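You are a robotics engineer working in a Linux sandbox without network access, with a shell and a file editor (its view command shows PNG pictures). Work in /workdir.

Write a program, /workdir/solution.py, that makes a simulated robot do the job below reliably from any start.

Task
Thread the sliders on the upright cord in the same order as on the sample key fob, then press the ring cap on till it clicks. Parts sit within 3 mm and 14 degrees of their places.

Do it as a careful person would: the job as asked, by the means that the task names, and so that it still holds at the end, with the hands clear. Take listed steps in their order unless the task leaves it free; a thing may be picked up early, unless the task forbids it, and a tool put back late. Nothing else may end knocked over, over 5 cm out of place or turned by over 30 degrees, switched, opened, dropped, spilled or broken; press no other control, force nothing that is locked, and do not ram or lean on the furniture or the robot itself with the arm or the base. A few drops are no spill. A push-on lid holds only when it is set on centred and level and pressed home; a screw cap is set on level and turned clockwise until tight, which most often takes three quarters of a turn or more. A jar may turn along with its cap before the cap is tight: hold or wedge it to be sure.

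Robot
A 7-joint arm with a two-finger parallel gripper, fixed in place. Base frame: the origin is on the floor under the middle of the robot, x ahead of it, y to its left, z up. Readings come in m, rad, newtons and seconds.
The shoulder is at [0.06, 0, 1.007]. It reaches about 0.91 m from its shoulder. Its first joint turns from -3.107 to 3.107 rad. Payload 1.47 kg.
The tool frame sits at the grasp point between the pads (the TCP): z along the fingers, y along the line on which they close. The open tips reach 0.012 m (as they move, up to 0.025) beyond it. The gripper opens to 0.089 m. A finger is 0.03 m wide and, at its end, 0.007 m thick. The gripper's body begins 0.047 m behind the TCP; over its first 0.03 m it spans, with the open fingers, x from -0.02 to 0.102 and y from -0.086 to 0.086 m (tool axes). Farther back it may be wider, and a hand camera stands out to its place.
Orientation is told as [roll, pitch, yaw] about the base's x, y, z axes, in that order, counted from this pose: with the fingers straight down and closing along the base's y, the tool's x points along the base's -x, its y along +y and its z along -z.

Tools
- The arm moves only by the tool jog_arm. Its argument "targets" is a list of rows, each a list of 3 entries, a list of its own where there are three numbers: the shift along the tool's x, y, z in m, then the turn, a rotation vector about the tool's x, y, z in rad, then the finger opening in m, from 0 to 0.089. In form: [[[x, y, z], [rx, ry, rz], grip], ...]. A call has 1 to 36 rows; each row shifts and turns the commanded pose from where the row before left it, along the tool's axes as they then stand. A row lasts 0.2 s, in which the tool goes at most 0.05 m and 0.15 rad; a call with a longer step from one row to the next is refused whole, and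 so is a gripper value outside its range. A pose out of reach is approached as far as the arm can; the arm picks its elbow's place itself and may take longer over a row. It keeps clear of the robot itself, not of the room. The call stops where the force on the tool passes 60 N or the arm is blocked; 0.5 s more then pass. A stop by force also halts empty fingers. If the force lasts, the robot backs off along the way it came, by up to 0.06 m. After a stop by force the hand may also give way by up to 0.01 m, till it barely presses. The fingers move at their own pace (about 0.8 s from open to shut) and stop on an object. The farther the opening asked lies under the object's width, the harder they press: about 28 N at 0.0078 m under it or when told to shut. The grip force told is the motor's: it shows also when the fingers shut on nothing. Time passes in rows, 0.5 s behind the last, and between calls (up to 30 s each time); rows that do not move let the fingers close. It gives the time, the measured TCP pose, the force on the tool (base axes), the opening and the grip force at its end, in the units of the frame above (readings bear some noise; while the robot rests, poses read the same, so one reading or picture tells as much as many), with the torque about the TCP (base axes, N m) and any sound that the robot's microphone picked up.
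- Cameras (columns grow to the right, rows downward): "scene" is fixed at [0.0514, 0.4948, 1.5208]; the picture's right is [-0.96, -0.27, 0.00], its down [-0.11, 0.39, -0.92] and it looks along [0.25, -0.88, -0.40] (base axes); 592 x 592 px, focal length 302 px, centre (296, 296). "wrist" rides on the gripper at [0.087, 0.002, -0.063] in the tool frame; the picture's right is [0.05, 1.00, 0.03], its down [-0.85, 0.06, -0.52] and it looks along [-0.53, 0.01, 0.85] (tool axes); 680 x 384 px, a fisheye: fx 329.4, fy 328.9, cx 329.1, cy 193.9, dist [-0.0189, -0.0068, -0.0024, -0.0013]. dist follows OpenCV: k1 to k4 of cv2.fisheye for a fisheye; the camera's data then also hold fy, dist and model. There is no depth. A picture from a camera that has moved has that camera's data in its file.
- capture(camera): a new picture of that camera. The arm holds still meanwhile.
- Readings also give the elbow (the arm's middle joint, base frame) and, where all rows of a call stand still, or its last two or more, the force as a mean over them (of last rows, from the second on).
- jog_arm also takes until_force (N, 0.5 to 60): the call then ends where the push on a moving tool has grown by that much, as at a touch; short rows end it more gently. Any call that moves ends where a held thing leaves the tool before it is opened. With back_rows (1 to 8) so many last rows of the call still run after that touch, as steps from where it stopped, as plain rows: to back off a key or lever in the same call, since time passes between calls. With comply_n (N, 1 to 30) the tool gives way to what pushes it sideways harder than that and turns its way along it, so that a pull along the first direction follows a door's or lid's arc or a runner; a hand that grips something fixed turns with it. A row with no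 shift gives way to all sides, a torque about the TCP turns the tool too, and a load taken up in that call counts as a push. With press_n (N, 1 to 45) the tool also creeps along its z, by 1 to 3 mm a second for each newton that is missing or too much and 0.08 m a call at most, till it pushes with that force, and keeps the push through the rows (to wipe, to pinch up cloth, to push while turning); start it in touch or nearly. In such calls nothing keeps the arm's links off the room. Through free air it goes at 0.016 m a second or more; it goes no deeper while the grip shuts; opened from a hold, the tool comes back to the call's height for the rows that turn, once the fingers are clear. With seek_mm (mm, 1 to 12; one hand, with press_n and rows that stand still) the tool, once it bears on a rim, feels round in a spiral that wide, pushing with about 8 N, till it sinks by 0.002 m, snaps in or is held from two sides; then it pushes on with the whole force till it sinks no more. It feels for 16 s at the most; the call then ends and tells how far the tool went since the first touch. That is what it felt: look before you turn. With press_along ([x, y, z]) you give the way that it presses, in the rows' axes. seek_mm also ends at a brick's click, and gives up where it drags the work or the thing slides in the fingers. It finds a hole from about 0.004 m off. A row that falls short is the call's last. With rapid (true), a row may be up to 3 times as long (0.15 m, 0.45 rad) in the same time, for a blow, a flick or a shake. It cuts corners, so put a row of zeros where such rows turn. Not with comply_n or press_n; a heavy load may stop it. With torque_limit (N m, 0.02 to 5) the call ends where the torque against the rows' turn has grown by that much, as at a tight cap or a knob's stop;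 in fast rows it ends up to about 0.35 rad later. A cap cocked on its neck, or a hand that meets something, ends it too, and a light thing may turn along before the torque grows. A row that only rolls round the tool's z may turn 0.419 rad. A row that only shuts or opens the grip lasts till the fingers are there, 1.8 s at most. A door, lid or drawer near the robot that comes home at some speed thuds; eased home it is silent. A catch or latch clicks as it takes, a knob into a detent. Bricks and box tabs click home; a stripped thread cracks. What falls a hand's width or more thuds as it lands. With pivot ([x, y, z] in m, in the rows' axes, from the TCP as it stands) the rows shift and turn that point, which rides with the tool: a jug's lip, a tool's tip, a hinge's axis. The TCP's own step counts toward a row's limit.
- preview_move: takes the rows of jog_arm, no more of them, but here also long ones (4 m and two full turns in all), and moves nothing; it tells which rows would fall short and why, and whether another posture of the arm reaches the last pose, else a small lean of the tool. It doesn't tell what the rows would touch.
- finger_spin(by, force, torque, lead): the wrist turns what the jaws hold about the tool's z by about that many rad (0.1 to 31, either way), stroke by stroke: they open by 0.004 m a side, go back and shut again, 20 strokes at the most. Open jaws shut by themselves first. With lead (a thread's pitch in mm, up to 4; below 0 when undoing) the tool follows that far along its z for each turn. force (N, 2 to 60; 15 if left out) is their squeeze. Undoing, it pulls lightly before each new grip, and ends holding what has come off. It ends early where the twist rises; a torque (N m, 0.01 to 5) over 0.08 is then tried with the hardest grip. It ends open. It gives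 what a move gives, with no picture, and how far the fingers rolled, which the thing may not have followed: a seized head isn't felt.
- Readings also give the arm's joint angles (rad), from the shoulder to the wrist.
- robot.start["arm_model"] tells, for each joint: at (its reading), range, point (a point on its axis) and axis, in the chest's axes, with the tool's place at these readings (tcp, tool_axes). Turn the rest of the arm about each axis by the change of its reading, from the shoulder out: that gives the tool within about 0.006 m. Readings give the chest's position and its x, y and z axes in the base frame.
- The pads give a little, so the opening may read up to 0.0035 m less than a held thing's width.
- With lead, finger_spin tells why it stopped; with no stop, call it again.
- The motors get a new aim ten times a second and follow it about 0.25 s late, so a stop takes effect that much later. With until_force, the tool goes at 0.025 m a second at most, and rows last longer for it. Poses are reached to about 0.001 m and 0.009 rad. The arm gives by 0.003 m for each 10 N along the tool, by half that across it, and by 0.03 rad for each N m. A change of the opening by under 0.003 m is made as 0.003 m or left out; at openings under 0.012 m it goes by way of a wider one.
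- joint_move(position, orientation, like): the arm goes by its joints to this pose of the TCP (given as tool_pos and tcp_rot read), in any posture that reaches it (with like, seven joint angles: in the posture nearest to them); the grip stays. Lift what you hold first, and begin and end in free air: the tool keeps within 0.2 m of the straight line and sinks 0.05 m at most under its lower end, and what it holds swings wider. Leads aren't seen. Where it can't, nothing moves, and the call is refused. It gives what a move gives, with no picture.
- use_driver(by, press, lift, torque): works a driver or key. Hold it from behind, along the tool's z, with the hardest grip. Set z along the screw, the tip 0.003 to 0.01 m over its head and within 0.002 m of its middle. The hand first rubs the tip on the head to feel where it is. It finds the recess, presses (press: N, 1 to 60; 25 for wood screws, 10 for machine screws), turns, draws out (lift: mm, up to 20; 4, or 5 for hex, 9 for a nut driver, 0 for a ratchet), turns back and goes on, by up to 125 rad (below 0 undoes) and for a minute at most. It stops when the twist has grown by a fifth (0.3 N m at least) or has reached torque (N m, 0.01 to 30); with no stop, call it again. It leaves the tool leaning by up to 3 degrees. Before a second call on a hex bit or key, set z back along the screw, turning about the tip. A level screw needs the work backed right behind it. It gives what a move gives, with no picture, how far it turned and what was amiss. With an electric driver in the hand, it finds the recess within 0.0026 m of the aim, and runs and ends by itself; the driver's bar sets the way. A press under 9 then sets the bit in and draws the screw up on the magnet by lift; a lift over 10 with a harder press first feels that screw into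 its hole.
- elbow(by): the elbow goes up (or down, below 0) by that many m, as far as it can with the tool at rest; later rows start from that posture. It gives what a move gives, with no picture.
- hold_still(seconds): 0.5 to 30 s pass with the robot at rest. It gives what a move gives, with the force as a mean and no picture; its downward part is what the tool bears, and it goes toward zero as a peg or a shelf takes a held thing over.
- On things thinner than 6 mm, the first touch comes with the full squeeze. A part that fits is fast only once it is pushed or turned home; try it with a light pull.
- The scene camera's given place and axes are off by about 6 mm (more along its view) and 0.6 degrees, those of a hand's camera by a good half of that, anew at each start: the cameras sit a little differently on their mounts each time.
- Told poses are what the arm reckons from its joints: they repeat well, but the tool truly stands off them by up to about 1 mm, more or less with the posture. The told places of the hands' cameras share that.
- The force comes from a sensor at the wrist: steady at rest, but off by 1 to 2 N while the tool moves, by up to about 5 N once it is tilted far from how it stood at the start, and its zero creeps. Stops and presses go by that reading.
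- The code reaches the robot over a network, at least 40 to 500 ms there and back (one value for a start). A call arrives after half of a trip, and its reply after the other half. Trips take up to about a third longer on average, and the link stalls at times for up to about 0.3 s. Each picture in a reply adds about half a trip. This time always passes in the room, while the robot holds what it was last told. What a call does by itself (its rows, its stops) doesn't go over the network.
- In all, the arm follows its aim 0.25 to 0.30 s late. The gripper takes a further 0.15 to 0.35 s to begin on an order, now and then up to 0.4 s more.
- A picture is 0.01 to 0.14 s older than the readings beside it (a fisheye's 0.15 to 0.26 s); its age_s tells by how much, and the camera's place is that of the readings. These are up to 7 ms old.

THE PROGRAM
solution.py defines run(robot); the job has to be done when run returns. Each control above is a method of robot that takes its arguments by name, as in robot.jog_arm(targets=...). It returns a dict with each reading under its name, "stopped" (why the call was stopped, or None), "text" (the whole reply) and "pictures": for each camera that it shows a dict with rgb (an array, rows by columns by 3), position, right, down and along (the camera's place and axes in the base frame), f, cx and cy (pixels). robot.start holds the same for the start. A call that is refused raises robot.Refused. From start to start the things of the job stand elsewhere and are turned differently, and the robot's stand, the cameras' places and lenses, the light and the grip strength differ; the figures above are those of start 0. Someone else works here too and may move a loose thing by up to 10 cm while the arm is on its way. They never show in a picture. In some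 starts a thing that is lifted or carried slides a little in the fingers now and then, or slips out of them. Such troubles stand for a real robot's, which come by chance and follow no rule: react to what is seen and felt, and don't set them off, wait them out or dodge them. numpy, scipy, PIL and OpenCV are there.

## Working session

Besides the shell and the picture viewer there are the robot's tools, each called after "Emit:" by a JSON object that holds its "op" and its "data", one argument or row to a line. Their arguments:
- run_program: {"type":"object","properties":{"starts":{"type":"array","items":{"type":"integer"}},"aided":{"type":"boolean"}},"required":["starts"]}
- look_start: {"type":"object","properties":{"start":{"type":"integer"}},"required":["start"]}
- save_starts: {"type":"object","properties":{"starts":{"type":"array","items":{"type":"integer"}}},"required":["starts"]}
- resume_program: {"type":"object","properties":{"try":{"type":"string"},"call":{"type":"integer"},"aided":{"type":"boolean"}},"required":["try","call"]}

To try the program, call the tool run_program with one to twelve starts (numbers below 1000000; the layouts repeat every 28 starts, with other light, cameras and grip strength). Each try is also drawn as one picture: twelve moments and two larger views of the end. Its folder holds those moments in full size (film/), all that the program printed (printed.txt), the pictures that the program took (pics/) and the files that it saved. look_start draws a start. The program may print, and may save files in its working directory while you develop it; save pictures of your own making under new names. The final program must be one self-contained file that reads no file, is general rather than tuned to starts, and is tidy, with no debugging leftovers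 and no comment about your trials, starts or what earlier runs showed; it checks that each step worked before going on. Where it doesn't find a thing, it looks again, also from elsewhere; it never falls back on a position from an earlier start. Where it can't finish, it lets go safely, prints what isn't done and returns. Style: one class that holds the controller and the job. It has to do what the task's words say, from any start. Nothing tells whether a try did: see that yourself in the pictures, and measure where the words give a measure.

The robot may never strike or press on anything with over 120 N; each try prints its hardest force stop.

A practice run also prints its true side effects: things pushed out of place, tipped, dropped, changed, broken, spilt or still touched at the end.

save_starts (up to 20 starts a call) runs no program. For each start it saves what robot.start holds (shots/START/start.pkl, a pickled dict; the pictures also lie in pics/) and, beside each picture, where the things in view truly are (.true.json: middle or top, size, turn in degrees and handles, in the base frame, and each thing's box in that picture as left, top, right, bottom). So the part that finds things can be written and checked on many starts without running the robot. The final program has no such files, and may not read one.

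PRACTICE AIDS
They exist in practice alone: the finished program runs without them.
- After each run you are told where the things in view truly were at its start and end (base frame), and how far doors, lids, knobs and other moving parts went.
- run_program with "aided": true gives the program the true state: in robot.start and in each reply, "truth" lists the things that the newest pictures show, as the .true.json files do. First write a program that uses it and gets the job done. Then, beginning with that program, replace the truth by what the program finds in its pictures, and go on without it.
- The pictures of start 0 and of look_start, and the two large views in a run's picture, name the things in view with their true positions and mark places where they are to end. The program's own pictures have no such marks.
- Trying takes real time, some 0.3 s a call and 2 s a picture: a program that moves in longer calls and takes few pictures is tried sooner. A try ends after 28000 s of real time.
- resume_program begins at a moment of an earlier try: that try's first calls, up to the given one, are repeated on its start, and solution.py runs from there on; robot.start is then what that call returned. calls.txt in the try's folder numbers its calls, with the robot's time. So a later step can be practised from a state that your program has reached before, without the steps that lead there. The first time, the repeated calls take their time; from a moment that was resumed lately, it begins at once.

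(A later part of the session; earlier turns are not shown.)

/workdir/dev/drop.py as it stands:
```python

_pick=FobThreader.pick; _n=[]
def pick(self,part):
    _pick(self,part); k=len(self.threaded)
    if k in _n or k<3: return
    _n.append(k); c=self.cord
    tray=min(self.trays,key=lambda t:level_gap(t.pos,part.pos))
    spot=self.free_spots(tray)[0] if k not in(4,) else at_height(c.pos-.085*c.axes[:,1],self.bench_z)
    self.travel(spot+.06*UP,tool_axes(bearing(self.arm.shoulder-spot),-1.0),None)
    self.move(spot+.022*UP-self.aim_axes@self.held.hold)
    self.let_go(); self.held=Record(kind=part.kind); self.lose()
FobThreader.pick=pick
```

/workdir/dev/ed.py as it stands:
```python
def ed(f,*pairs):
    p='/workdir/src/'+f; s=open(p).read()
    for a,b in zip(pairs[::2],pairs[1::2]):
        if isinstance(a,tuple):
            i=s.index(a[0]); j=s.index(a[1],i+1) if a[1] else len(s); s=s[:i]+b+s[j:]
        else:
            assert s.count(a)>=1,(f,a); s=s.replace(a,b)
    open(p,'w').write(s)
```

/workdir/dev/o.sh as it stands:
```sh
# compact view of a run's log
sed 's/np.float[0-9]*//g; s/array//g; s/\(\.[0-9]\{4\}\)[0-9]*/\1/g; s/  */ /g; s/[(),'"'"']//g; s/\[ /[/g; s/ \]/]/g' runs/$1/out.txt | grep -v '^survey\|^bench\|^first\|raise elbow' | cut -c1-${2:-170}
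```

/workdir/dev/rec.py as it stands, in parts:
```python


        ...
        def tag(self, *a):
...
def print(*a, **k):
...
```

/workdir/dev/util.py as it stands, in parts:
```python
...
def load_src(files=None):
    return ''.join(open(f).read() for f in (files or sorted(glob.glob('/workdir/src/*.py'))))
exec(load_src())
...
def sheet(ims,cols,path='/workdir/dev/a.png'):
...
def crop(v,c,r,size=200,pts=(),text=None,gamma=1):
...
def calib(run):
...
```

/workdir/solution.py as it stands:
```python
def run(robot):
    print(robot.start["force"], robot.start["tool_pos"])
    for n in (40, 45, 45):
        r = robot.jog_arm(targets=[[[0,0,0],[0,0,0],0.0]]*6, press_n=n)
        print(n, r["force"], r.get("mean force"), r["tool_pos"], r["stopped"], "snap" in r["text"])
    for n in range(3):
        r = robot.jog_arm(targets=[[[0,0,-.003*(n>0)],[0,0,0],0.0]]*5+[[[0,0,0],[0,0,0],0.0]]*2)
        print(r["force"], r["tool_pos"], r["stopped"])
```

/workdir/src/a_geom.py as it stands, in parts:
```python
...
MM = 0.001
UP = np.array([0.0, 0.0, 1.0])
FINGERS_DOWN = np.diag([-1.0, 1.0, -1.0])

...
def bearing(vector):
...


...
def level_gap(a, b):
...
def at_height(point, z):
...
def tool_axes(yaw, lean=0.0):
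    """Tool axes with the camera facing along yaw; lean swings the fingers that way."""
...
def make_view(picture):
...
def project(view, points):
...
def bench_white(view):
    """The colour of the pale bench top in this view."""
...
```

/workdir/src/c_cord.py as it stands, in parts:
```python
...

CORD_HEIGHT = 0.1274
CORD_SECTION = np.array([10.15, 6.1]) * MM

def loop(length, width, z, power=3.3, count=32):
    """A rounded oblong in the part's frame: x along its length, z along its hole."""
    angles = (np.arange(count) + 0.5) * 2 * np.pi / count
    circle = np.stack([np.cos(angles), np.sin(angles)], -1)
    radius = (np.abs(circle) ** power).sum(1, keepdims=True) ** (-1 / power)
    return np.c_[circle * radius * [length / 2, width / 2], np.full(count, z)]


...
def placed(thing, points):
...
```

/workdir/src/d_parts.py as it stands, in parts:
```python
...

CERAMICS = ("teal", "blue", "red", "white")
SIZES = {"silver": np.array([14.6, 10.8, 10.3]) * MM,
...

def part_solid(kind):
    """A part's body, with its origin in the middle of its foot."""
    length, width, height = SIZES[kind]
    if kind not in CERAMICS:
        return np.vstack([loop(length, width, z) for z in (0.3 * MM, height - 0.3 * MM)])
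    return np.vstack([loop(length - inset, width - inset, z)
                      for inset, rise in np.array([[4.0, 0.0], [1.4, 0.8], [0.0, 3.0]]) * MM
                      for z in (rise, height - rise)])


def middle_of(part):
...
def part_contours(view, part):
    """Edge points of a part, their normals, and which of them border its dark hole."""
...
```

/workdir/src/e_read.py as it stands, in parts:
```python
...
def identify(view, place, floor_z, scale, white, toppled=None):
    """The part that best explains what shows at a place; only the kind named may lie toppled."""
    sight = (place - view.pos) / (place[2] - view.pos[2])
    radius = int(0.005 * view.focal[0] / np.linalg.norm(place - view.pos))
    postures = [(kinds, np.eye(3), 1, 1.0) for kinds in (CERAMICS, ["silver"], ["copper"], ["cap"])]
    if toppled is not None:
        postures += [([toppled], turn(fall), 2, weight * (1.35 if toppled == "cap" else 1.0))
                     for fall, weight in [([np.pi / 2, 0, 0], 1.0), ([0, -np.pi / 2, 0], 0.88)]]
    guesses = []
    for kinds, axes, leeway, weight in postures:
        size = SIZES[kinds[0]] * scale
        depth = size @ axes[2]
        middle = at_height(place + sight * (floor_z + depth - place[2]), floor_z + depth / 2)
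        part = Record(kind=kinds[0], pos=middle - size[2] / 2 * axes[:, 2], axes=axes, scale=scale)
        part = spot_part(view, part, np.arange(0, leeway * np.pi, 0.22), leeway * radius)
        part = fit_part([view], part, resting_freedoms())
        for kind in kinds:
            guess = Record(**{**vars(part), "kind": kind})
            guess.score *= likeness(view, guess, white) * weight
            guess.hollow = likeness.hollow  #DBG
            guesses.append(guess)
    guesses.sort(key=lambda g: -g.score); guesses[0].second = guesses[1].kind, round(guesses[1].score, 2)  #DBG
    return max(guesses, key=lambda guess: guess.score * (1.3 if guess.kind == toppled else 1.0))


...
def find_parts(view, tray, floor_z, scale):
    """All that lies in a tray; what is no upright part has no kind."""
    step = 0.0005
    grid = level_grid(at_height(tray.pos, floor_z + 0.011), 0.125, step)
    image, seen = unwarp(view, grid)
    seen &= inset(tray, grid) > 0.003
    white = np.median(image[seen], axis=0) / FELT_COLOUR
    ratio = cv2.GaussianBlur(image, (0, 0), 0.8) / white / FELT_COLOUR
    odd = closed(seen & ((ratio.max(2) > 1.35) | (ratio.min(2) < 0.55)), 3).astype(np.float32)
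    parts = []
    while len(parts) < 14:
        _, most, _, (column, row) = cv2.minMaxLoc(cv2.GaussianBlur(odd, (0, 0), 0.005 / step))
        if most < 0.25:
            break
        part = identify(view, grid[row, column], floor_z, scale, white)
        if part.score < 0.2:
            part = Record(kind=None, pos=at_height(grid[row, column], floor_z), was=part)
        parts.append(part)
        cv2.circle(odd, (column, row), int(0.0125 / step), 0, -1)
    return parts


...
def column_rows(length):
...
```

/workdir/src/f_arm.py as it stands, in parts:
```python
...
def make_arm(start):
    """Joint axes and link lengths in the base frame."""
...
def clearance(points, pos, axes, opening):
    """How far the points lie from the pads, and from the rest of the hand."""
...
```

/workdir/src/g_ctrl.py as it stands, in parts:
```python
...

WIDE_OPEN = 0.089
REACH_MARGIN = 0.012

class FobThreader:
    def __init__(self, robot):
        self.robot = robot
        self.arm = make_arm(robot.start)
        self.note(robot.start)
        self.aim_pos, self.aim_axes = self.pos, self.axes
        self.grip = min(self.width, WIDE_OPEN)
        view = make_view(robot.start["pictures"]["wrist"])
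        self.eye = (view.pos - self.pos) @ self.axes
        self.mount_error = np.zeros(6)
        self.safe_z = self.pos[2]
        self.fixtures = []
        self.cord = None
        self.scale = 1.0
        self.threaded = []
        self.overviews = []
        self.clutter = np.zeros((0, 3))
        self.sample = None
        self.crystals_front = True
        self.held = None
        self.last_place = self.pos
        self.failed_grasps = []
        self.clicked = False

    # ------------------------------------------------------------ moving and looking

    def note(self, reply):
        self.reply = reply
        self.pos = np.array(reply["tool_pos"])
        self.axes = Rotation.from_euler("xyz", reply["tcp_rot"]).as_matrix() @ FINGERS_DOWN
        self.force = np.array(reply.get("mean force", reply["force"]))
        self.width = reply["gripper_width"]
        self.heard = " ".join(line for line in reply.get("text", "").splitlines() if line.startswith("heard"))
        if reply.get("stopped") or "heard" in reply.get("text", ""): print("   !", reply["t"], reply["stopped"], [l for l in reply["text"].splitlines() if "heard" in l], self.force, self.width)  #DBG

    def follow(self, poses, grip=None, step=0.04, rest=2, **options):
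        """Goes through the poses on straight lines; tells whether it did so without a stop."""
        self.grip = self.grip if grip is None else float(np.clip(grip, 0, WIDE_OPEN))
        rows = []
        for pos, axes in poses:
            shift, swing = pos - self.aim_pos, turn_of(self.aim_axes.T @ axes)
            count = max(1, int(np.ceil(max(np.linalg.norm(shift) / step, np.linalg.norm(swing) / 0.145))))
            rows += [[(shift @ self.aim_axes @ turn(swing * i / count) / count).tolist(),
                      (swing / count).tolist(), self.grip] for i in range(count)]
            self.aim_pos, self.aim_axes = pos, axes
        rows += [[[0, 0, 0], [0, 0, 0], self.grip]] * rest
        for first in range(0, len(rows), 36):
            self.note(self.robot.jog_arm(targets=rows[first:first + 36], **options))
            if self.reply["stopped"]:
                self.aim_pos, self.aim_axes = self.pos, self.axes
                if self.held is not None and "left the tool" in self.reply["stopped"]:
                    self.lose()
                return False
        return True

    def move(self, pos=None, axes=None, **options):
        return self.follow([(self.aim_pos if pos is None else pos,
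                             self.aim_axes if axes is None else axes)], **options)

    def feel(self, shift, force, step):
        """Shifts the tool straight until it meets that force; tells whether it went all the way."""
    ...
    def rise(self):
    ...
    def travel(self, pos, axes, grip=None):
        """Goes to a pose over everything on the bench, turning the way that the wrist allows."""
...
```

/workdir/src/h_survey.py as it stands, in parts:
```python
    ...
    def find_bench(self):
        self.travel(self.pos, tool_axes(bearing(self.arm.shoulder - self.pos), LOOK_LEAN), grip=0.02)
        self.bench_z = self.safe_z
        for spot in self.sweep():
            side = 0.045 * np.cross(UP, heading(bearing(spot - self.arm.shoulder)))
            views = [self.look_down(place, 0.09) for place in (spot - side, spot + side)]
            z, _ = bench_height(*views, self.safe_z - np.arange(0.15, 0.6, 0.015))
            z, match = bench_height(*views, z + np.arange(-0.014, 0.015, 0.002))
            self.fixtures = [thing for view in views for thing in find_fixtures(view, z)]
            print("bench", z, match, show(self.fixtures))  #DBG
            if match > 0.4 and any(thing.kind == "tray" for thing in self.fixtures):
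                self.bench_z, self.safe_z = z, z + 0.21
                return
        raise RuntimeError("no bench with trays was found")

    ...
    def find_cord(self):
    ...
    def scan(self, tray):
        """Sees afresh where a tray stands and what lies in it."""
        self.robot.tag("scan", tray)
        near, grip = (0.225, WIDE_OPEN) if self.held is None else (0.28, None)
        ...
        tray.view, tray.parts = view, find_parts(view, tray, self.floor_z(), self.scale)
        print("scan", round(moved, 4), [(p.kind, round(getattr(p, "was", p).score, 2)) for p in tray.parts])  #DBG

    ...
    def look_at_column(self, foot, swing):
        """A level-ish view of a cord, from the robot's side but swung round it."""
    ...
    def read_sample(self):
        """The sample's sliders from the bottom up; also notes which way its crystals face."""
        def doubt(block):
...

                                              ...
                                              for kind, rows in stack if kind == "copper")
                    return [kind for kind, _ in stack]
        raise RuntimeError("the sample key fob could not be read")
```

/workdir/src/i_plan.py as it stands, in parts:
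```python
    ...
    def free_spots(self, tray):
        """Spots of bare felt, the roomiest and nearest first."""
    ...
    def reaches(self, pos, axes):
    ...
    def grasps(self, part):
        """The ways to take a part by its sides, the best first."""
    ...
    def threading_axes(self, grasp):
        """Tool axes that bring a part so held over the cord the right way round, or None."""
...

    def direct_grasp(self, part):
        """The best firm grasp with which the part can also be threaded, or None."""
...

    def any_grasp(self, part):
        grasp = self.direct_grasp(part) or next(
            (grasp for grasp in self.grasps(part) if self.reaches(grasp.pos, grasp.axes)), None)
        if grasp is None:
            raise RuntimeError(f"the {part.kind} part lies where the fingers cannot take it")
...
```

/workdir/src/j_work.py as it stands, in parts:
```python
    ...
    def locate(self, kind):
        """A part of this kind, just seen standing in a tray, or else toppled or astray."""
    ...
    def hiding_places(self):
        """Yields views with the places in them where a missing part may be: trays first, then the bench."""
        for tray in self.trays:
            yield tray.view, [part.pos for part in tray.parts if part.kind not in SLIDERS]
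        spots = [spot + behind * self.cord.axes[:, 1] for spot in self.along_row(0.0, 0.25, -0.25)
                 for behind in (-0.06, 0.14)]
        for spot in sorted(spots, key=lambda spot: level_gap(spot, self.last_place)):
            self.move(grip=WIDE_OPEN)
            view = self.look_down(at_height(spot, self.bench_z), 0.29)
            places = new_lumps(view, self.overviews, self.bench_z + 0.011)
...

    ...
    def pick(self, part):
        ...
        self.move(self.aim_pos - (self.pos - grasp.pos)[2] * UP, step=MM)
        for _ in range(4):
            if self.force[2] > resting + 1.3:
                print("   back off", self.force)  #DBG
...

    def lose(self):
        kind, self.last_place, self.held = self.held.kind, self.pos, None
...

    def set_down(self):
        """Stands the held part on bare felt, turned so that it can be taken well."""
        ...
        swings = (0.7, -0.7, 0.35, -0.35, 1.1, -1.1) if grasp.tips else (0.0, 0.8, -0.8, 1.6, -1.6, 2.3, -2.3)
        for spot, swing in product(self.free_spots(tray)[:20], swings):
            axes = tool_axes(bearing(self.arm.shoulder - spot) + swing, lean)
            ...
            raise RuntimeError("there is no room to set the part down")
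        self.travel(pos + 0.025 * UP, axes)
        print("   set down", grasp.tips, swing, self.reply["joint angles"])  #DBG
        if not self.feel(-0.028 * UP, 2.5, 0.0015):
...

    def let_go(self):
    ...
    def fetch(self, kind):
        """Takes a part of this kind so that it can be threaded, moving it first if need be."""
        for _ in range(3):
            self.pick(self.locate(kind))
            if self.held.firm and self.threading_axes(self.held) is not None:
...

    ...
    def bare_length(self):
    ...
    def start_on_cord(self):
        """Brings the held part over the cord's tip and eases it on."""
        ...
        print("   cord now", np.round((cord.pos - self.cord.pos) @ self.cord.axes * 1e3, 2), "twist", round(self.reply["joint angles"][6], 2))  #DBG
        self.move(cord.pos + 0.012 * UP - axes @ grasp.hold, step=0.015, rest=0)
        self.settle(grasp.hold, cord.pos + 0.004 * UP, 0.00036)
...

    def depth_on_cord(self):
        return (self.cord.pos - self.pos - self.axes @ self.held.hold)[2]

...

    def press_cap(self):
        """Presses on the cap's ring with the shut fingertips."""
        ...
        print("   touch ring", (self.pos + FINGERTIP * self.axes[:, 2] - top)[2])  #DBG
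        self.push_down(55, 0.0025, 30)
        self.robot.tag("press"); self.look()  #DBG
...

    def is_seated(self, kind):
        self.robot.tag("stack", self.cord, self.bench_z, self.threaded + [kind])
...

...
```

```bash
cd /workdir && python3 - <<'E'
exec(open('dev/ed.py').read())
ed('g_ctrl.py',
('            if self.reply["stopped"]:\n','    def move'),'''            stopped = self.reply["stopped"] or ""
            lost = self.held is not None and ("left the tool" in stopped or self.width < 0.004)
            if stopped or lost:
                self.aim_pos, self.aim_axes = self.pos, self.axes
            if lost:
                kind, self.last_place, self.held = self.held.kind, self.pos, None
                raise RuntimeError(f"the {kind} part slipped out of the fingers")
            if stopped:
                return False
        return True

''',
'''        self.heard = " ".join(line for line in reply.get("text", "").splitlines() if line.startswith("heard"))
''','''        heard = " ".join(line for line in reply.get("text", "").splitlines() if line.startswith("heard"))
        self.clicked = self.clicked or "snap" in heard or "click" in heard
''',
('        self.arm = make_arm','    # ------------------------------------------------------------ moving'),'''        self.troubles = (RuntimeError, ValueError, robot.Refused)
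        self.arm = make_arm(robot.start)
        self.clicked = False
        self.note(robot.start)
        self.aim_pos, self.aim_axes = self.pos, self.axes
        self.grip = min(self.width, WIDE_OPEN)
        self.eye = (make_view(robot.start["pictures"]["wrist"]).pos - self.pos) @ self.axes
        self.mount_error = np.zeros(6)
        self.bench_z = self.safe_z = self.pos[2]
        self.scale = 1.0
        self.overviews, self.fixtures, self.trays = [], [], []
        self.clutter = np.zeros((0, 3))
        self.cord = self.stand = self.sample = None
        self.cord_in_doubt = False
        self.order, self.threaded = [], []
        self.crystals_front = True
        self.held = None
        self.offered = False
        self.last_place = self.pos
        self.failed_grasps = []

''')
ed('h_survey.py','''                    return [kind for kind, _ in stack]''','''                    self.order = [kind for kind, _ in stack]
                    return''',
'''"""The sample's sliders from the bottom up; also notes which way its crystals face."""''','''"""Notes the sample's sliders from the bottom up, and which way its crystals face."""''',
'''        self.bench_z = self.safe_z
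''','')
ed('j_work.py',
('    def lose(self):','    def set_down'),'',
'''        self.move(cord.pos + 0.012 * UP - axes @ grasp.hold''','''        self.offered, self.clicked = True, False
        self.move(cord.pos + 0.012 * UP - axes @ grasp.hold''',
('    def depth_on_cord','    def press_cap'),'''    def thread(self):
        """Lowers the held part along the cord as far as the hand allows, and lets it go."""
        self.start_on_cord()
        if self.held.kind == "cap":
            self.push_down(5, 0.0015, 8)
        else:
            depth = (self.cord.pos - self.pos - self.axes @ self.held.hold)[2]
            self.feel((depth - min(self.held.hold[2] + PALM_DEPTH, self.bare_length() - MM)) * UP, 5, 0.004)
        self.let_go()

    def push_down(self, force, step, count, surge=0.0):
        """Pushes in small steps, keeping the tool from straying, up to that force or a click.

        Without a click, the push then briefly grows by the share given as surge.
        """
        line, resting, start = self.pos, self.force[2], self.aim_pos
        for _ in range(count):
            if self.clicked or not self.move(self.aim_pos + at_height(0.7 * (line - self.pos), -step), step=MM):
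                break
            print("   push", self.force, np.round((self.pos - line) * 1e3, 1))  #DBG
            if self.force[2] - resting > force:
                if surge and not self.clicked:
                    peak = self.aim_pos + surge * (self.aim_pos - start), self.aim_axes
                    self.follow([peak] * 5 + [(self.aim_pos, self.aim_axes)], step=0.002, rest=0)
                    print("   surge", self.force, np.round((self.pos - line) * 1e3, 1))  #DBG
                break
        self.move(at_height(start, self.pos[2] + MM), step=0.003)

''',
'self.push_down(55, 0.0025, 30)','self.push_down(32, 0.0025, 20, surge=0.5)',
('    def is_seated',None),'''    def is_on_cord(self, kind):
        """Sees whether a part of this kind has joined those on the cord."""
        self.robot.tag("stack", self.cord, self.bench_z, self.threaded + [kind])
        bare = slice(column_rows(CORD_HEIGHT - self.bare_length() / self.scale) + 5, column_rows(CORD_HEIGHT) - 5)
        for swing in np.copysign(0.7, self.reply["joint angles"][6]) * np.array([1, -1]):
            shares = self.look_at_column(self.cord.pos, swing)
            hidden = shares["cord"][bare] < 0.4
            covered = hidden.sum() / min(len(hidden), column_rows(SIZES[kind][2]))
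            print("   covered", kind, covered)  #DBG
            if covered < 0.25:
                return False
            if covered < 1.4 and shares["silver" if kind == "cap" else kind][bare][hidden].mean() > 0.3:
                return True
        self.cord_in_doubt = True
        raise RuntimeError("the cord does not look as it should")

    # ------------------------------------------------------------ the job

    def add(self, kind):
        """Puts a part of this kind on the cord, going on from wherever a trouble left things."""
        print("ADD", kind, self.reply["t"])  #DBG
        if self.held is not None:
            self.set_down()
        if self.cord_in_doubt:
            self.find_cord()
        if not (self.offered and self.is_on_cord(kind)):
            self.offered = False
            self.fetch(kind)
            self.thread()
            if not self.is_on_cord(kind):
                raise RuntimeError(f"the {kind} part is not on the cord")
        if kind == "cap" and not self.clicked:
            self.press_cap()
            if not self.is_on_cord(kind):
                raise RuntimeError("the cap came off the cord")
        self.threaded.append(kind)
        self.offered = False

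    def persist(self, step, *arguments, tries=3):
        """Runs a step until it ends without a trouble."""
        for _ in range(tries - 1):
            try:
                return step(*arguments)
            except self.troubles as trouble:
                print(f"Trying again: {trouble}.")
        return step(*arguments)

    def withdraw(self):
        """Puts back whatever is held and lifts the hand clear."""
        if self.held is not None:
            self.set_down()
        self.rise()

    def job(self):
        try:
            for step in (self.find_bench, self.find_cord, self.find_trays, self.touch_felt,
                         self.read_sample, self.find_clutter):
                self.persist(step)
            for kind in self.order + ["cap"]:
                self.persist(self.add, kind, tries=8)
            print(f"Done: threaded {', '.join(self.order)}; the cap clicked.")
        except self.troubles as trouble:
            left = self.order[len(self.threaded):] if self.order else ["all sliders"]
            print(f"Not done: {trouble}. Still to be put on: {', '.join(left + ['the cap'])}.")
        try:
            self.persist(self.withdraw)
        except self.troubles as trouble:
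            print(f"The hand could not be withdrawn: {trouble}.")


def run(robot):
    FobThreader(robot).job()
''',
('        for spot, swing in product(self.free_spots(tray)[:20]','        self.travel(pos + 0.025 * UP, axes)\n        print("   set'),'''        options = []
        for spot, swing in product(self.free_spots(tray)[:20], swings):
            axes = tool_axes(bearing(self.arm.shoulder - spot) + swing, lean)
            pos = at_height(spot - axes @ grasp.hold, spot[2] - (corners @ axes[2]).min())
            if not self.reaches(pos, axes):
                continue
            room = min(*clearance(points, pos, axes, grasp.opening), 0.003)
            part = Record(kind=grasp.kind, pos=pos + axes @ grasp.hold, axes=axes @ grasp.part_axes, scale=self.scale)
            handy = room >= 0.003 and (grasp.tips or self.useful_grasp(part) is not None)
            options.append((room + handy, pos, axes))
            if handy:
                break
        _, pos, axes = max(options, key=lambda option: option[0])
''',
'self.direct_grasp(part)','self.useful_grasp(part)')
ed('i_plan.py',
('    def direct_grasp','        if grasp is None:'),'''    def useful_grasp(self, part):
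        """The best grasp with which the part can be threaded or, if toppled, stood up; or None."""
        return next((grasp for grasp in self.grasps(part)
                     if (grasp.tips or grasp.firm and self.threading_axes(grasp) is not None)
                     and self.reaches(grasp.pos, grasp.axes)), None)

    def any_grasp(self, part):
        grasp = self.useful_grasp(part) or next(
            (grasp for grasp in self.grasps(part) if self.reaches(grasp.pos, grasp.axes)), None)
''')
E
python3 - <<'E'
s=open('/workdir/dev/drop.py').read()
s=s.replace('k<3: return','k not in (0,7): return').replace('self.let_go(); self.held=Record(kind=part.kind); self.lose()','self.let_go(); self.cord_in_doubt=k==7; raise RuntimeError("slipped (test)")')
open('/workdir/dev/drop.py','w').write(s)
E
cat src/*.py dev/drop.py dev/rec.py > solution.py; python3 -c "import solution"
```

```text
(no output)
```

Emit:
{"op": "run_program", "data": {
  "starts": [115,128],
  "aided": true
}}

```text
start 115: the program ran to its end; ended at 183 s after 112 calls; force stops 0; side effects: fob slider0 is still touched; picture: runs/023_start115/film.png
truly, at the start (base frame, m): silver grooved slider middle [0.565, -0.431, 0.818], turned -77.0 degrees; teal ceramic slider middle [0.671, -0.133, 0.819], turned -128.0 degrees; white ceramic slider middle [0.641, -0.377, 0.819], turned -58.0 degrees; copper crystal slider middle [0.639, -0.458, 0.821], turned -79.0 degrees; red ceramic slider middle [0.693, -0.037, 0.819], turned 94.0 degrees; teal ceramic slider middle [0.608, -0.05, 0.819], turned 84.0 degrees; silver grooved slider middle [0.587, -0.395, 0.818], turned 64.0 degrees; ring cap middle [0.621, 0.001, 0.825], turned 135.0 degrees; blue ceramic slider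 middle [0.61, -0.114, 0.819], turned -101.0 degrees; upright leather cord middle [0.672, -0.271, 0.871], turned -94.0 degrees; bead tray middle [0.645, -0.069, 0.814], turned -101.0 degrees
truly, at the end (base frame, m): silver grooved slider middle [0.672, -0.27, 0.923], turned -92.0 degrees; teal ceramic slider middle [0.671, -0.133, 0.819], turned -128.0 degrees; white ceramic slider middle [0.641, -0.377, 0.819], turned -58.0 degrees; copper crystal slider middle [0.639, -0.458, 0.821], turned -79.0 degrees; red ceramic slider middle [0.693, -0.037, 0.819], turned 94.0 degrees; teal ceramic slider middle [0.608, -0.05, 0.819], turned 84.0 degrees; silver grooved slider middle [0.614, -0.409, 0.82], turned 55.0 degrees; ring cap middle [0.621, 0.001, 0.825], turned 135.0 degrees; upright leather cord middle [0.672, -0.271, 0.871], turned -94.0 degrees; glue cap middle [0.845, -0.226, 0.872], turned -42.0 degrees; bronze ribbed magnetic clasp half middle [0.798, -0.18, 0.814], turned -140.0 degrees; glue bottle middle [0.845, -0.226, 0.846], turned -42.0 degrees; bronze plain magnetic clasp half middle [0.806, -0.173, 0.814], turned -143.0 degrees; findings tray middle [0.612, -0.415, 0.815], turned -103.0 degrees; blue ceramic slider middle [0.61, -0.114, 0.819], turned -101.0 degrees; polishing cloth middle [0.848, -0.317, 0.81], its own corners [[0.782, -0.254, 0.81], [0.787, -0.377, 0.811], [0.91, -0.378, 0.81], [0.905, -0.254, 0.81]], 100% lying open
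truly, parts that move: turntable switch slides from 0 (shut) to 25 (open) mm: 0 at the start, 0 to 0 on the way, 0 at the end
line 1467, in add
    self.thread()
    ~~~~~~~~~~~^^
  File "solution.py", line 1402, in thread
    self.feel((depth - min(self.held.hold[2] + PALM_DEPTH, self.bare_length() - MM)) * UP, 5, 0.004)
                                               ^^^^^^^^^^
NameError: name 'PALM_DEPTH' is not defined

start 128: the program ran to its end; ended at 208 s after 120 calls; force stops 0; side effects: fob slider6 is still touched; picture: runs/023_start128/film.png
truly, at the start (base frame, m): silver grooved slider middle [0.542, 0.071, 0.812], turned -157.0 degrees; teal ceramic slider middle [0.596, -0.045, 0.813], turned -43.0 degrees; white ceramic slider middle [0.527, -0.293, 0.813], turned -64.0 degrees; copper crystal slider middle [0.465, -0.291, 0.815], turned -75.0 degrees; red ceramic slider middle [0.568, 0.015, 0.813], turned 50.0 degrees; teal ceramic slider middle [0.607, 0.077, 0.813], turned 159.0 degrees; silver grooved slider middle [0.492, -0.38, 0.812], turned -22.0 degrees; ring cap middle [0.445, -0.378, 0.82], turned 33.0 degrees; blue ceramic slider middle [0.562, -0.038, 0.813], turned -87.0 degrees; bead tray middle [0.584, 0.014, 0.808], turned -87.0 degrees; upright leather cord middle [0.589, -0.196, 0.867], turned -96.0 degrees
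truly, at the end (base frame, m): silver grooved slider middle [0.596, 0.0, 0.814], turned 93.0 degrees; teal ceramic slider middle [0.595, -0.045, 0.813], turned -43.0 degrees; white ceramic slider middle [0.527, -0.293, 0.813], turned -64.0 degrees; copper crystal slider middle [0.465, -0.291, 0.815], turned -75.0 degrees; teal ceramic slider middle [0.607, 0.077, 0.813], turned 159.0 degrees; silver grooved slider middle [0.589, -0.196, 0.922], turned -96.0 degrees; ring cap middle [0.445, -0.378, 0.82], turned 33.0 degrees; upright leather cord middle [0.589, -0.196, 0.867], turned -96.0 degrees; glue cap middle [0.775, -0.154, 0.868], turned -88.0 degrees; findings tray middle [0.484, -0.336, 0.809], turned -98.0 degrees; glue bottle middle [0.775, -0.154, 0.841], turned -88.0 degrees; polishing cloth middle [0.764, -0.247, 0.803], its own corners [[0.7, -0.183, 0.803], [0.702, -0.306, 0.804], [0.824, -0.31, 0.803], [0.823, -0.187, 0.803]], 100% lying open; bead tray middle [0.584, 0.014, 0.808], turned -87.0 degrees; bronze ribbed magnetic clasp half middle [0.749, -0.048, 0.808], turned -116.0 degrees; bronze plain magnetic clasp half middle [0.754, -0.038, 0.808], turned 6.0 degrees; leather bangle middle [0.762, -0.388, 0.809], turned -38.0 degrees
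truly, parts that move: turntable switch slides from 0 (shut) to 23 (open) mm: 0 at the start, 0 to 0 on the way, 0 at the end
line 1467, in add
    self.thread()
    ~~~~~~~~~~~^^
  File "solution.py", line 1402, in thread
    self.feel((depth - min(self.held.hold[2] + PALM_DEPTH, self.bare_length() - MM)) * UP, 5, 0.004)
                                               ^^^^^^^^^^
NameError: name 'PALM_DEPTH' is not defined
```

```bash
cd /workdir && for r in 115 128; do echo == $r; sh dev/o.sh 023_start$r 120 | grep "strays\|close.*False\|set down\|Trying\|one:\|blocked\|surge\|snap\|^cord\|resync" | uniq | head -24; done
```

```text
== 115
cord [0.6715 -0.2708 0.9247] [0.001 0.002 1.] 0.8934 0.1648 [0.6 0.6 -1.4 1. 11. -4.]
 resync [-1. 0.1 -1.4] [0. 0.001 -0.004]
Trying again: slipped test.
== 128
cord [0.59  -0.1944 0.9237] [-0.003 -0.001 1.] 0.9546 0.2495 [0.9 -0.2 2.9 -4.6 4.1 7.3]
 resync [-1. 1.5 -1.2] [0.001 0.001 -0.002]
Trying again: slipped test.
```

```bash
cd /workdir && python3 - <<'E'
exec(open('dev/ed.py').read())
import os
os.remove('src/e_const.py')
ed('c_cord.py',('CORD_HEIGHT = 0.1274','def loop('),'')
ed('d_parts.py',('CERAMICS = (','def part_solid('),'')
ed('g_ctrl.py',('WIDE_OPEN = 0.089','class FobThreader'),'')
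ed('a_geom.py',('FINGERS_DOWN = np.diag','\n\n# -----'),'''
# The hand, in tool axes.
FINGERS_DOWN = np.diag([-1.0, 1.0, -1.0])
FINGERTIP = 0.025
PAD_HALF = 0.015
PALM_DEPTH = 0.041
WIDE_OPEN = 0.089
REACH_MARGIN = 0.012
LOOK_LEAN = -0.35
TIPPING_LEAN = -1.15

# Nominal sizes of the things; their common scale is measured at each start.
STAND_HEIGHT = 0.024
RIM_HEIGHT = 0.0118
FELT_HEIGHT = 0.005
FELT_GIVE = 0.0006
FELT_COLOUR = np.array([0.37, 0.38, 0.39])
CORD_HEIGHT = 0.1274
CORD_FREE = 0.099
CORD_SECTION = np.array([10.15, 6.1]) * MM
CERAMICS = ("teal", "blue", "red", "white")
SLIDERS = ("silver", "copper", *CERAMICS)
SIZES = {"silver": np.array([14.6, 10.8, 10.3]) * MM,
         "copper": np.array([14.6, 10.8, 16.5]) * MM,
         "cap": np.array([14.6, 10.8, 15.0]) * MM,
         **{kind: np.array([19.2, 15.4, 12.4]) * MM for kind in CERAMICS}}
HOLE = np.array([11.8, 7.8]) * MM
CAP_HEIGHT, CAP_SOCKET = 25.2 * MM, 12.5 * MM
RING_RADIUS, RING_WIRE = 4.9 * MM, 1.0 * MM

# Where the hand stands to look at the cord's tip: swing, lean and offset, or the offset alone.
CORD_VIEWS = [(side * swing, lean, (ahead, side * aside, up)) for side in (1, -1)
              for swing, lean, ahead, aside, up in [(0.0, -0.5, 0.02, 0.075, 0.04), (0.3, -0.15, 0.0, 0.0, 0.03),
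                                                    (1.0, -0.5, 0.02, -0.075, 0.04), (1.57, 0.0, 0.04, 0.0, 0.03),
                                                    (1.57, 0.0, 0.0, 0.0, 0.03), (2.2, 0.5, -0.01, 0.0, 0.035)]]
TIP_VIEWS = [(0.035, 0.0, 0.015), *product([0.02, -0.01], [0.055, -0.055], [0.015])]
COLUMN_STEP = 0.0004
''')
ed('e_read.py',', was=part)',')')
ed('h_survey.py','round(getattr(p, "was", p).score, 2)','round(getattr(p, "score", 0), 2)')
E
cat > dev/final.py <<'E'
import glob,re,ast,builtins,sys
s=''.join(open(f).read() for f in sorted(glob.glob('/workdir/src/*.py')))
s=''.join(l for l in s.splitlines(True) if '#DBG' not in l and 'self.robot.tag(' not in l)
s=re.sub(r'\n+(\n# -{20})',r'\n\n\1',s); s=re.sub(r'\n{4,}','\n\n\n',s)
open('/workdir/dev/final_solution.py','w').write(s)
import symtable
top=symtable.symtable(s,'s','exec'); defined={x.get_name() for x in top.get_symbols() if x.is_assigned() or x.is_imported()}; used=set()
def walk(t):
    for x in t.get_symbols():
        if x.is_referenced() and (x.is_global() or t is top): used.add(x.get_name())
    for c in t.get_children(): walk(c)
walk(top)
attrs=set(re.findall(r'self\.(\w+)',s)); tree=ast.parse(s)
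stored={n.attr for n in ast.walk(tree) if isinstance(n,ast.Attribute) and isinstance(n.ctx,ast.Store)}; meth={f.name for c in tree.body if isinstance(c,ast.ClassDef) for f in c.body if isinstance(f,ast.FunctionDef)}
print(len(s.splitlines()),'lines; undefined',used-defined-set(dir(builtins)),attrs-stored-meth,'unused',defined-used-{'run'},meth-attrs-{'__init__','job'},'long',sum(len(l)>120 for l in s.splitlines()))
E
python3 dev/final.py; cat src/*.py dev/drop.py dev/rec.py > solution.py; python3 -c "import solution"
```

```text
1463 lines; undefined set() set() unused set() set() long 1
```

Emit:
{"op": "run_program", "data": {
  "starts": [115],
  "aided": true
}}

```text
start 115: the program ran to its end; ended at 496 s after 287 calls; force stops 0; side effects: none; picture: runs/024_start115/film.png
truly, at the start (base frame, m): silver grooved slider middle [0.565, -0.431, 0.818], turned -77.0 degrees; teal ceramic slider middle [0.671, -0.133, 0.819], turned -128.0 degrees; white ceramic slider middle [0.641, -0.377, 0.819], turned -58.0 degrees; copper crystal slider middle [0.639, -0.458, 0.821], turned -79.0 degrees; red ceramic slider middle [0.693, -0.037, 0.819], turned 94.0 degrees; teal ceramic slider middle [0.608, -0.05, 0.819], turned 84.0 degrees; silver grooved slider middle [0.587, -0.395, 0.818], turned 64.0 degrees; ring cap middle [0.621, 0.001, 0.825], turned 135.0 degrees; blue ceramic slider middle [0.61, -0.114, 0.819], turned -101.0 degrees; upright leather cord middle [0.672, -0.271, 0.871], turned -94.0 degrees; bead tray middle [0.645, -0.069, 0.814], turned -101.0 degrees
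truly, at the end (base frame, m): silver grooved slider middle [0.671, -0.271, 0.838], turned 81.0 degrees; teal ceramic slider middle [0.671, -0.271, 0.848], turned 84.0 degrees; ring cap middle [0.621, 0.001, 0.825], turned 135.0 degrees; bead tray middle [0.645, -0.069, 0.814], turned -101.0 degrees; blue ceramic slider middle [0.61, -0.114, 0.819], turned -101.0 degrees; upright leather cord middle [0.672, -0.271, 0.871], turned -94.0 degrees; bronze ribbed magnetic clasp half middle [0.798, -0.18, 0.814], turned -140.0 degrees; bronze plain magnetic clasp half middle [0.806, -0.173, 0.814], turned -143.0 degrees; findings tray middle [0.612, -0.415, 0.815], turned -103.0 degrees; polishing cloth middle [0.848, -0.317, 0.81], its own corners [[0.782, -0.254, 0.81], [0.787, -0.377, 0.811], [0.91, -0.378, 0.81], [0.905, -0.254, 0.81]], 100% lying open; slider tray middle [0.891, 0.299, 0.816], turned -91.0 degrees
truly, parts that move: turntable switch slides from 0 (shut) to 25 (open) mm: 0 at the start, 0 to 0 on the way, 0 at the end; turntable plate turns from 0 (shut) to 360 (open) degrees: 0 at the start, 0 to 0 on the way, 0 at the end
(seen.pos - part.pos) * 1e3, 1), round(np.degrees(wrap(bearing(seen.axes[:, 0]) - bearing(part.axes[:, 0]), np.pi))))  #DBG
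                                                                                           ^^^^^^^^^^^
AttributeError: 'types.SimpleNamespace' object has no attribute 'second'
```

```bash
cd /workdir && for r in 115; do echo == $r; sh dev/o.sh 024_start$r 120 | grep "strays\|close.*False\|set down\|Trying\|one:\|blocked\|surge\|snap\|^cord" | uniq | head -24; done
```

```text
== 115
cord [0.6716 -0.2709 0.9245] [0.001 0.003 1.] 0.9056 0.2297 [0.7 0.3 -1. -0.5 10.7 -5.3]
Trying again: slipped test.
 strays [silver 0.45]
```

```bash
cd /workdir && python3 - <<'E'
exec(open('dev/ed.py').read())
ed('e_read.py','guesses.sort(key=lambda g: -g.score);','guesses.sort(key=lambda g: -g.score * (1.3 if g.kind == toppled else 1.0));')
E
cat src/*.py dev/drop.py dev/rec.py > solution.py; python3 -c "import solution"
```

```text
(no output)
```

Emit:
{"op": "run_program", "data": {
  "starts": [115],
  "aided": true
}}

```text
start 115: the program ran to its end; ended at 905 s after 525 calls; force stops 0; side effects: none; picture: runs/025_start115/film.png
truly, at the start (base frame, m): silver grooved slider middle [0.565, -0.431, 0.818], turned -77.0 degrees; teal ceramic slider middle [0.671, -0.133, 0.819], turned -128.0 degrees; white ceramic slider middle [0.641, -0.377, 0.819], turned -58.0 degrees; copper crystal slider middle [0.639, -0.458, 0.821], turned -79.0 degrees; red ceramic slider middle [0.693, -0.037, 0.819], turned 94.0 degrees; teal ceramic slider middle [0.608, -0.05, 0.819], turned 84.0 degrees; silver grooved slider middle [0.587, -0.395, 0.818], turned 64.0 degrees; ring cap middle [0.621, 0.001, 0.825], turned 135.0 degrees; blue ceramic slider middle [0.61, -0.114, 0.819], turned -101.0 degrees; upright leather cord middle [0.672, -0.271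, 0.871], turned -94.0 degrees; bead tray middle [0.645, -0.069, 0.814], turned -101.0 degrees
truly, at the end (base frame, m): silver grooved slider middle [0.672, -0.271, 0.838], turned 85.0 degrees; teal ceramic slider middle [0.671, -0.271, 0.848], turned -91.0 degrees; white ceramic slider middle [0.671, -0.271, 0.86], turned -96.0 degrees; copper crystal slider middle [0.672, -0.271, 0.873], turned -94.0 degrees; red ceramic slider middle [0.671, -0.271, 0.886], turned 86.0 degrees; teal ceramic slider middle [0.672, -0.27, 0.897], turned 88.0 degrees; silver grooved slider middle [0.614, -0.408, 0.82], turned 56.0 degrees; ring cap middle [0.63, -0.055, 0.818], turned -57.0 degrees; blue ceramic slider middle [0.609, -0.116, 0.819], turned -100.0 degrees; bead tray middle [0.644, -0.072, 0.814], turned -101.0 degrees; upright leather cord middle [0.672, -0.271, 0.871], turned -94.0 degrees; bronze ribbed magnetic clasp half middle [0.798, -0.18, 0.814], turned -140.0 degrees; bronze plain magnetic clasp half middle [0.806, -0.173, 0.814], turned -143.0 degrees; glue cap middle [0.845, -0.226, 0.872], turned -42.0 degrees; bronze plain end cap middle [0.834, 0.08, 0.814], turned -13.0 degrees; glue bottle middle [0.845, -0.226, 0.846], turned -42.0 degrees
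truly, parts that move: turntable switch slides from 0 (shut) to 25 (open) mm: 0 at the start, 0 to 0 on the way, 0 at the end; turntable plate turns from 0 (shut) to 360 (open) degrees: 0 at the start, 0 to 0 on the way, 0 at the end
```

```bash
cd /workdir && for r in 115; do echo == $r; sh dev/o.sh 025_start$r 120 | grep "strays\|close.*False\|set down\|Trying\|one:\|blocked\|surge\|snap\|^cord" | uniq | head -24; done
```

```text
== 115
cord [0.6716 -0.271  0.924] [0.  -0.002 1.] 0.9076 0.2084 [0.6 0.3 -1.3 1.7 11.7 -5.9]
Trying again: slipped test.
 strays [silver 0.47]
 close 0.16 silver False 0.37 silver 0.36 [7.7 -1.7 1.7] -11
 close 0.16 silver False 0.42 silver 0.38 [0.4 6.2 -1.7] 10
 set down True -0.35 [-0.222 0.22 0.281 2.403 -2.414 0.744 2.71]
 strays [silver 0.45]
 close 0.16 silver False 0.49 silver 0.14 [-3.4 -8.3 0.] -2
 close 0.16 silver False 0.5 cap 0.31 [-0.4 0.5 0.] -1
 set down True -0.7 [0.147 0.305 0.051 2.276 -1.854 0.915 2.543]
 strays [silver 0.45]
 close 0.16 silver False 0.41 silver 0.15 [0.4 -0.5 0.] -1
 close 0.16 silver False 0.43 cap 0.32 [-0.1 -0.1 0.] 0
 set down True -0.35 [-0.438 0.227 0.496 2.417 -2.417 0.77 2.676]
Trying again: no grasp of the silver part reaches the cord.
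 strays [silver 0.41]
 close 0.16 silver False 0.49 cap 0.32 [-0.7 0.4 0.] 2
 close 0.16 silver False 0.48 cap 0.29 [-0.3 -0.2 0.] 0
 set down True -0.35 [-0.939 0.36 0.991 2.431 -2.431 0.881 2.527]
 strays [silver 0.46]
 close 0.16 silver False 0.51 cap 0.35 [0.1 -0.1 0.] 2
 close 0.16 silver False 0.5 silver 0.37 [0.3 -0.1 0.] 0
 set down True -0.35 [-1.817 -1.367 1.737 2.543 -0.319 -0.735 1.637]
 strays [silver 0.47]
```

```bash
cd /workdir && sh dev/o.sh 025_start115 140 | grep "Trying\|one:\|^cord\|set down" | tail -n +8 | cut -c1-110| uniq; rm dev/a.png; python3 - <<'E'
exec(open('dev/util.py').read())
ims=[]
V,c,m=calib('runs/025_start115')
C=[v for v in V if v.tag[0]=='close' and v.tag[1].kind in('silver','cap')][2:]
for v in C[1::2][:12]:
    g=v.tag[1]; p=middle_of(g); t=min(v.truth,key=lambda t:level_gap(t['centre'],p)+('tray' in t['name']))
    g=identify(v,at_height(p,.8245),.8135,.91,bench_white(v),g.kind)
    ims.append(crop(v,project(v,p),35,170,[project(v,placed(g,part_contours(v,g)[0]))],text='%s%d %s t%d h%d'%(g.kind[:3],np.argmax(g.axes[2]),t['name'][:4],t['tilt'],np.ptp(t['foot_top_z'])*1e3),gamma=.7))
sheet(ims,6)
E
```

```text
 set down True -0.35 [-1.817 -1.367 1.737 2.543 -0.319 -0.735 1.637]
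 set down True -0.7 [-0.707 0.494 0.97 2.309 -1.998 1.243 2.435]
Trying again: no grasp of the silver part reaches the cord.
Trying again: the silver part lies where the fingers cannot take it.
Not done: the silver part lies where the fingers cannot take it. Still to be put on: silver the cap.
```

View /workdir/dev/a.png

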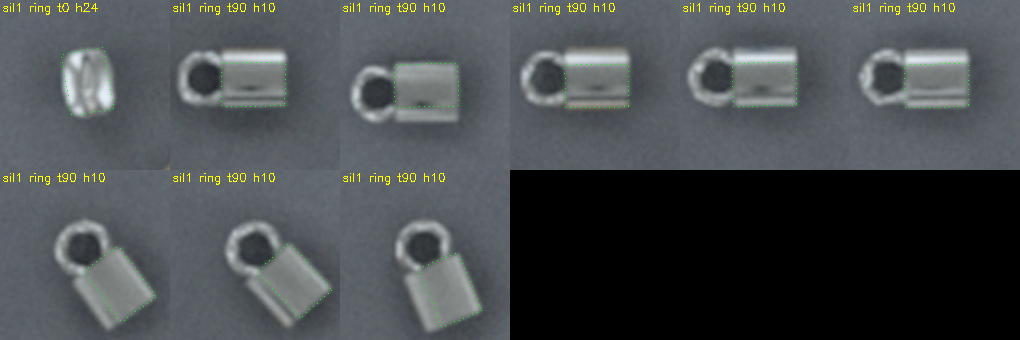

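```bash
cd /workdir && python3 - <<'E'
exec(open('dev/ed.py').read())
ed('h_survey.py','''        for tray in self.trays:
            self.scan(tray)
''','''        for tray in self.trays:
            self.scan(tray)
        self.cap_place = max(self.caps(), key=lambda part: part.score, default=self.cord).pos

    def caps(self):
        return [part for tray in self.trays for part in tray.parts if part.kind == "cap"]
''')
ed('g_ctrl.py','        self.last_place = self.pos\n','        self.last_place = self.cap_place = self.pos\n')
ed('j_work.py','''        for tray in self.trays:
            yield tray.view, [part.pos for part in tray.parts if part.kind not in SLIDERS]''',
'''        cap = min(self.caps(), key=lambda part: level_gap(part.pos, self.cap_place), default=None)
        for tray in self.trays:
            yield tray.view, [part.pos for part in tray.parts if part.kind not in SLIDERS and part is not cap]''',
'''        for _ in range(3):
            self.pick(self.locate(kind))''','''        for _ in range(4):
            self.pick(self.locate(kind))''')
E
python3 dev/final.py; cat src/*.py dev/drop.py dev/rec.py > solution.py; python3 -c "import solution"
```

```text
1468 lines; undefined set() set() unused set() set() long 1
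```

Emit:
{"op": "run_program", "data": {
  "starts": [115],
  "aided": true
}}

```text
start 115: the program ran to its end; ended at 961 s after 548 calls; force stops 0; side effects: none; picture: runs/026_start115/film.png
truly, at the start (base frame, m): silver grooved slider middle [0.565, -0.431, 0.818], turned -77.0 degrees; teal ceramic slider middle [0.671, -0.133, 0.819], turned -128.0 degrees; white ceramic slider middle [0.641, -0.377, 0.819], turned -58.0 degrees; copper crystal slider middle [0.639, -0.458, 0.821], turned -79.0 degrees; red ceramic slider middle [0.693, -0.037, 0.819], turned 94.0 degrees; teal ceramic slider middle [0.608, -0.05, 0.819], turned 84.0 degrees; silver grooved slider middle [0.587, -0.395, 0.818], turned 64.0 degrees; ring cap middle [0.621, 0.001, 0.825], turned 135.0 degrees; blue ceramic slider middle [0.61, -0.114, 0.819], turned -101.0 degrees; upright leather cord middle [0.672, -0.271, 0.871], turned -94.0 degrees; bead tray middle [0.645, -0.069, 0.814], turned -101.0 degrees
truly, at the end (base frame, m): silver grooved slider middle [0.672, -0.271, 0.838], turned -95.0 degrees; teal ceramic slider middle [0.672, -0.271, 0.848], turned -95.0 degrees; white ceramic slider middle [0.672, -0.271, 0.86], turned 81.0 degrees; copper crystal slider middle [0.672, -0.271, 0.873], turned -99.0 degrees; red ceramic slider middle [0.672, -0.271, 0.886], turned 88.0 degrees; teal ceramic slider middle [0.672, -0.271, 0.897], turned 85.0 degrees; silver grooved slider middle [0.671, -0.271, 0.907], turned 82.0 degrees; ring cap middle [0.672, -0.271, 0.926], turned -95.0 degrees; upright leather cord middle [0.672, -0.271, 0.871], turned -96.0 degrees; glue cap middle [0.845, -0.226, 0.872], turned -42.0 degrees; bronze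 ribbed magnetic clasp half middle [0.798, -0.18, 0.814], turned -140.0 degrees; bronze plain magnetic clasp half middle [0.806, -0.173, 0.814], turned -143.0 degrees; bead tray middle [0.645, -0.069, 0.814], turned -101.0 degrees; glue bottle middle [0.845, -0.226, 0.846], turned -42.0 degrees; findings tray middle [0.612, -0.415, 0.815], turned -103.0 degrees; polishing cloth middle [0.848, -0.317, 0.81], its own corners [[0.782, -0.254, 0.81], [0.787, -0.377, 0.811], [0.91, -0.378, 0.81], [0.905, -0.254, 0.81]], 100% lying open
truly, parts that move: turntable switch slides from 0 (shut) to 25 (open) mm: 0 at the start, 0 to 0 on the way, 0 at the end; turntable plate turns from 0 (shut) to 360 (open) degrees: 0 at the start, 0 to 0 on the way, 0 at the end
```

```bash
cd /workdir && for r in 115; do echo == $r; sh dev/o.sh 026_start$r 120 | grep "strays\|close.*False\|set down\|Trying\|one:\|blocked\|surge\|snap\|^cord" | uniq | head -24; done
```

```text
== 115
cord [0.6717 -0.2708 0.9244] [-0. -0. 1.] 0.8945 0.2500 [0.8 0.3 -1. 0.3 10.2 -5.6]
Trying again: slipped test.
 strays []
 strays [silver 0.26]
 close 0.16 silver False 0.23 silver 0.16 [-9. -1.6 0.] 87
 close 0.16 silver False 0.26 silver 0.26 [2.6 -5.5 1.7] 5
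 set down True -0.35 [-0.667 0.272 0.724 2.416 -2.423 0.81 2.623]
 strays [silver 0.48]
 close 0.16 silver False 0.38 silver 0.38 [-0.2 0.1 -1.7] -89
 close 0.16 silver False 0.44 silver 0.43 [1.2 -0.7 1.7] -89
 set down True 1.1 [-0.288 0.501 -0.222 1.995 1.442 1.267 -2.445]
Trying again: slipped test.
cord [0.6715 -0.271  0.9243] [0. 0. 1.] 0.9042 0.2679 [0.8 0.3 -1. 0.3 10.2 -5.6]
 close 0.16 cap False 0.55 cap 0.38 [10.8 -0.8 4.9] 86
 set down False 0.8 [-0.136 0.426 0.044 1.782 -0.019 0.935 -0.782]
 strays [cap 0.62]
 close 0.16 cap False 0.63 cap 0.45 [0.3 -1. 0.] -1
 close 0.16 cap False 0.51 cap 0.39 [0.1 -0.2 0.] -2
 set down True 0.35 [0.04 0.223 -0.278 2.395 2.416 0.742 -2.705]
 ! 949.6 None [heard: snap] [0.3 -0.6 33.] 0.0
 surge [0.3 -0.6 33.] [0.8 -0.2 -2.3]
Done: threaded silver teal white copper red teal silver; the cap clicked.
```

```bash
cd /workdir && python3 - <<'E'
exec(open('dev/ed.py').read())
ed('a_geom.py','their common scale is measured at each start.','their common scale is measured by sight and touch.')
E
python3 dev/final.py; awk 'length>120' dev/final_solution.py; grep -n "#" dev/final_solution.py | grep -v -- "-----" | cut -c1-140; cp dev/final_solution.py solution.py; python3 -c "import solution"
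```

```text
1468 lines; undefined set() set() unused set() set() long 1
        points = at_height(self.cord.pos, self.bench_z) + np.stack([along, behind, rise], -1).reshape(-1, 3) @ self.cord.axes.T
14:# The hand, in tool axes.
24:# Nominal sizes of the things; their common scale is measured by sight and touch.
43:# Where the hand stands to look at the cord's tip: swing, lean and offset, or the offset alone.
```

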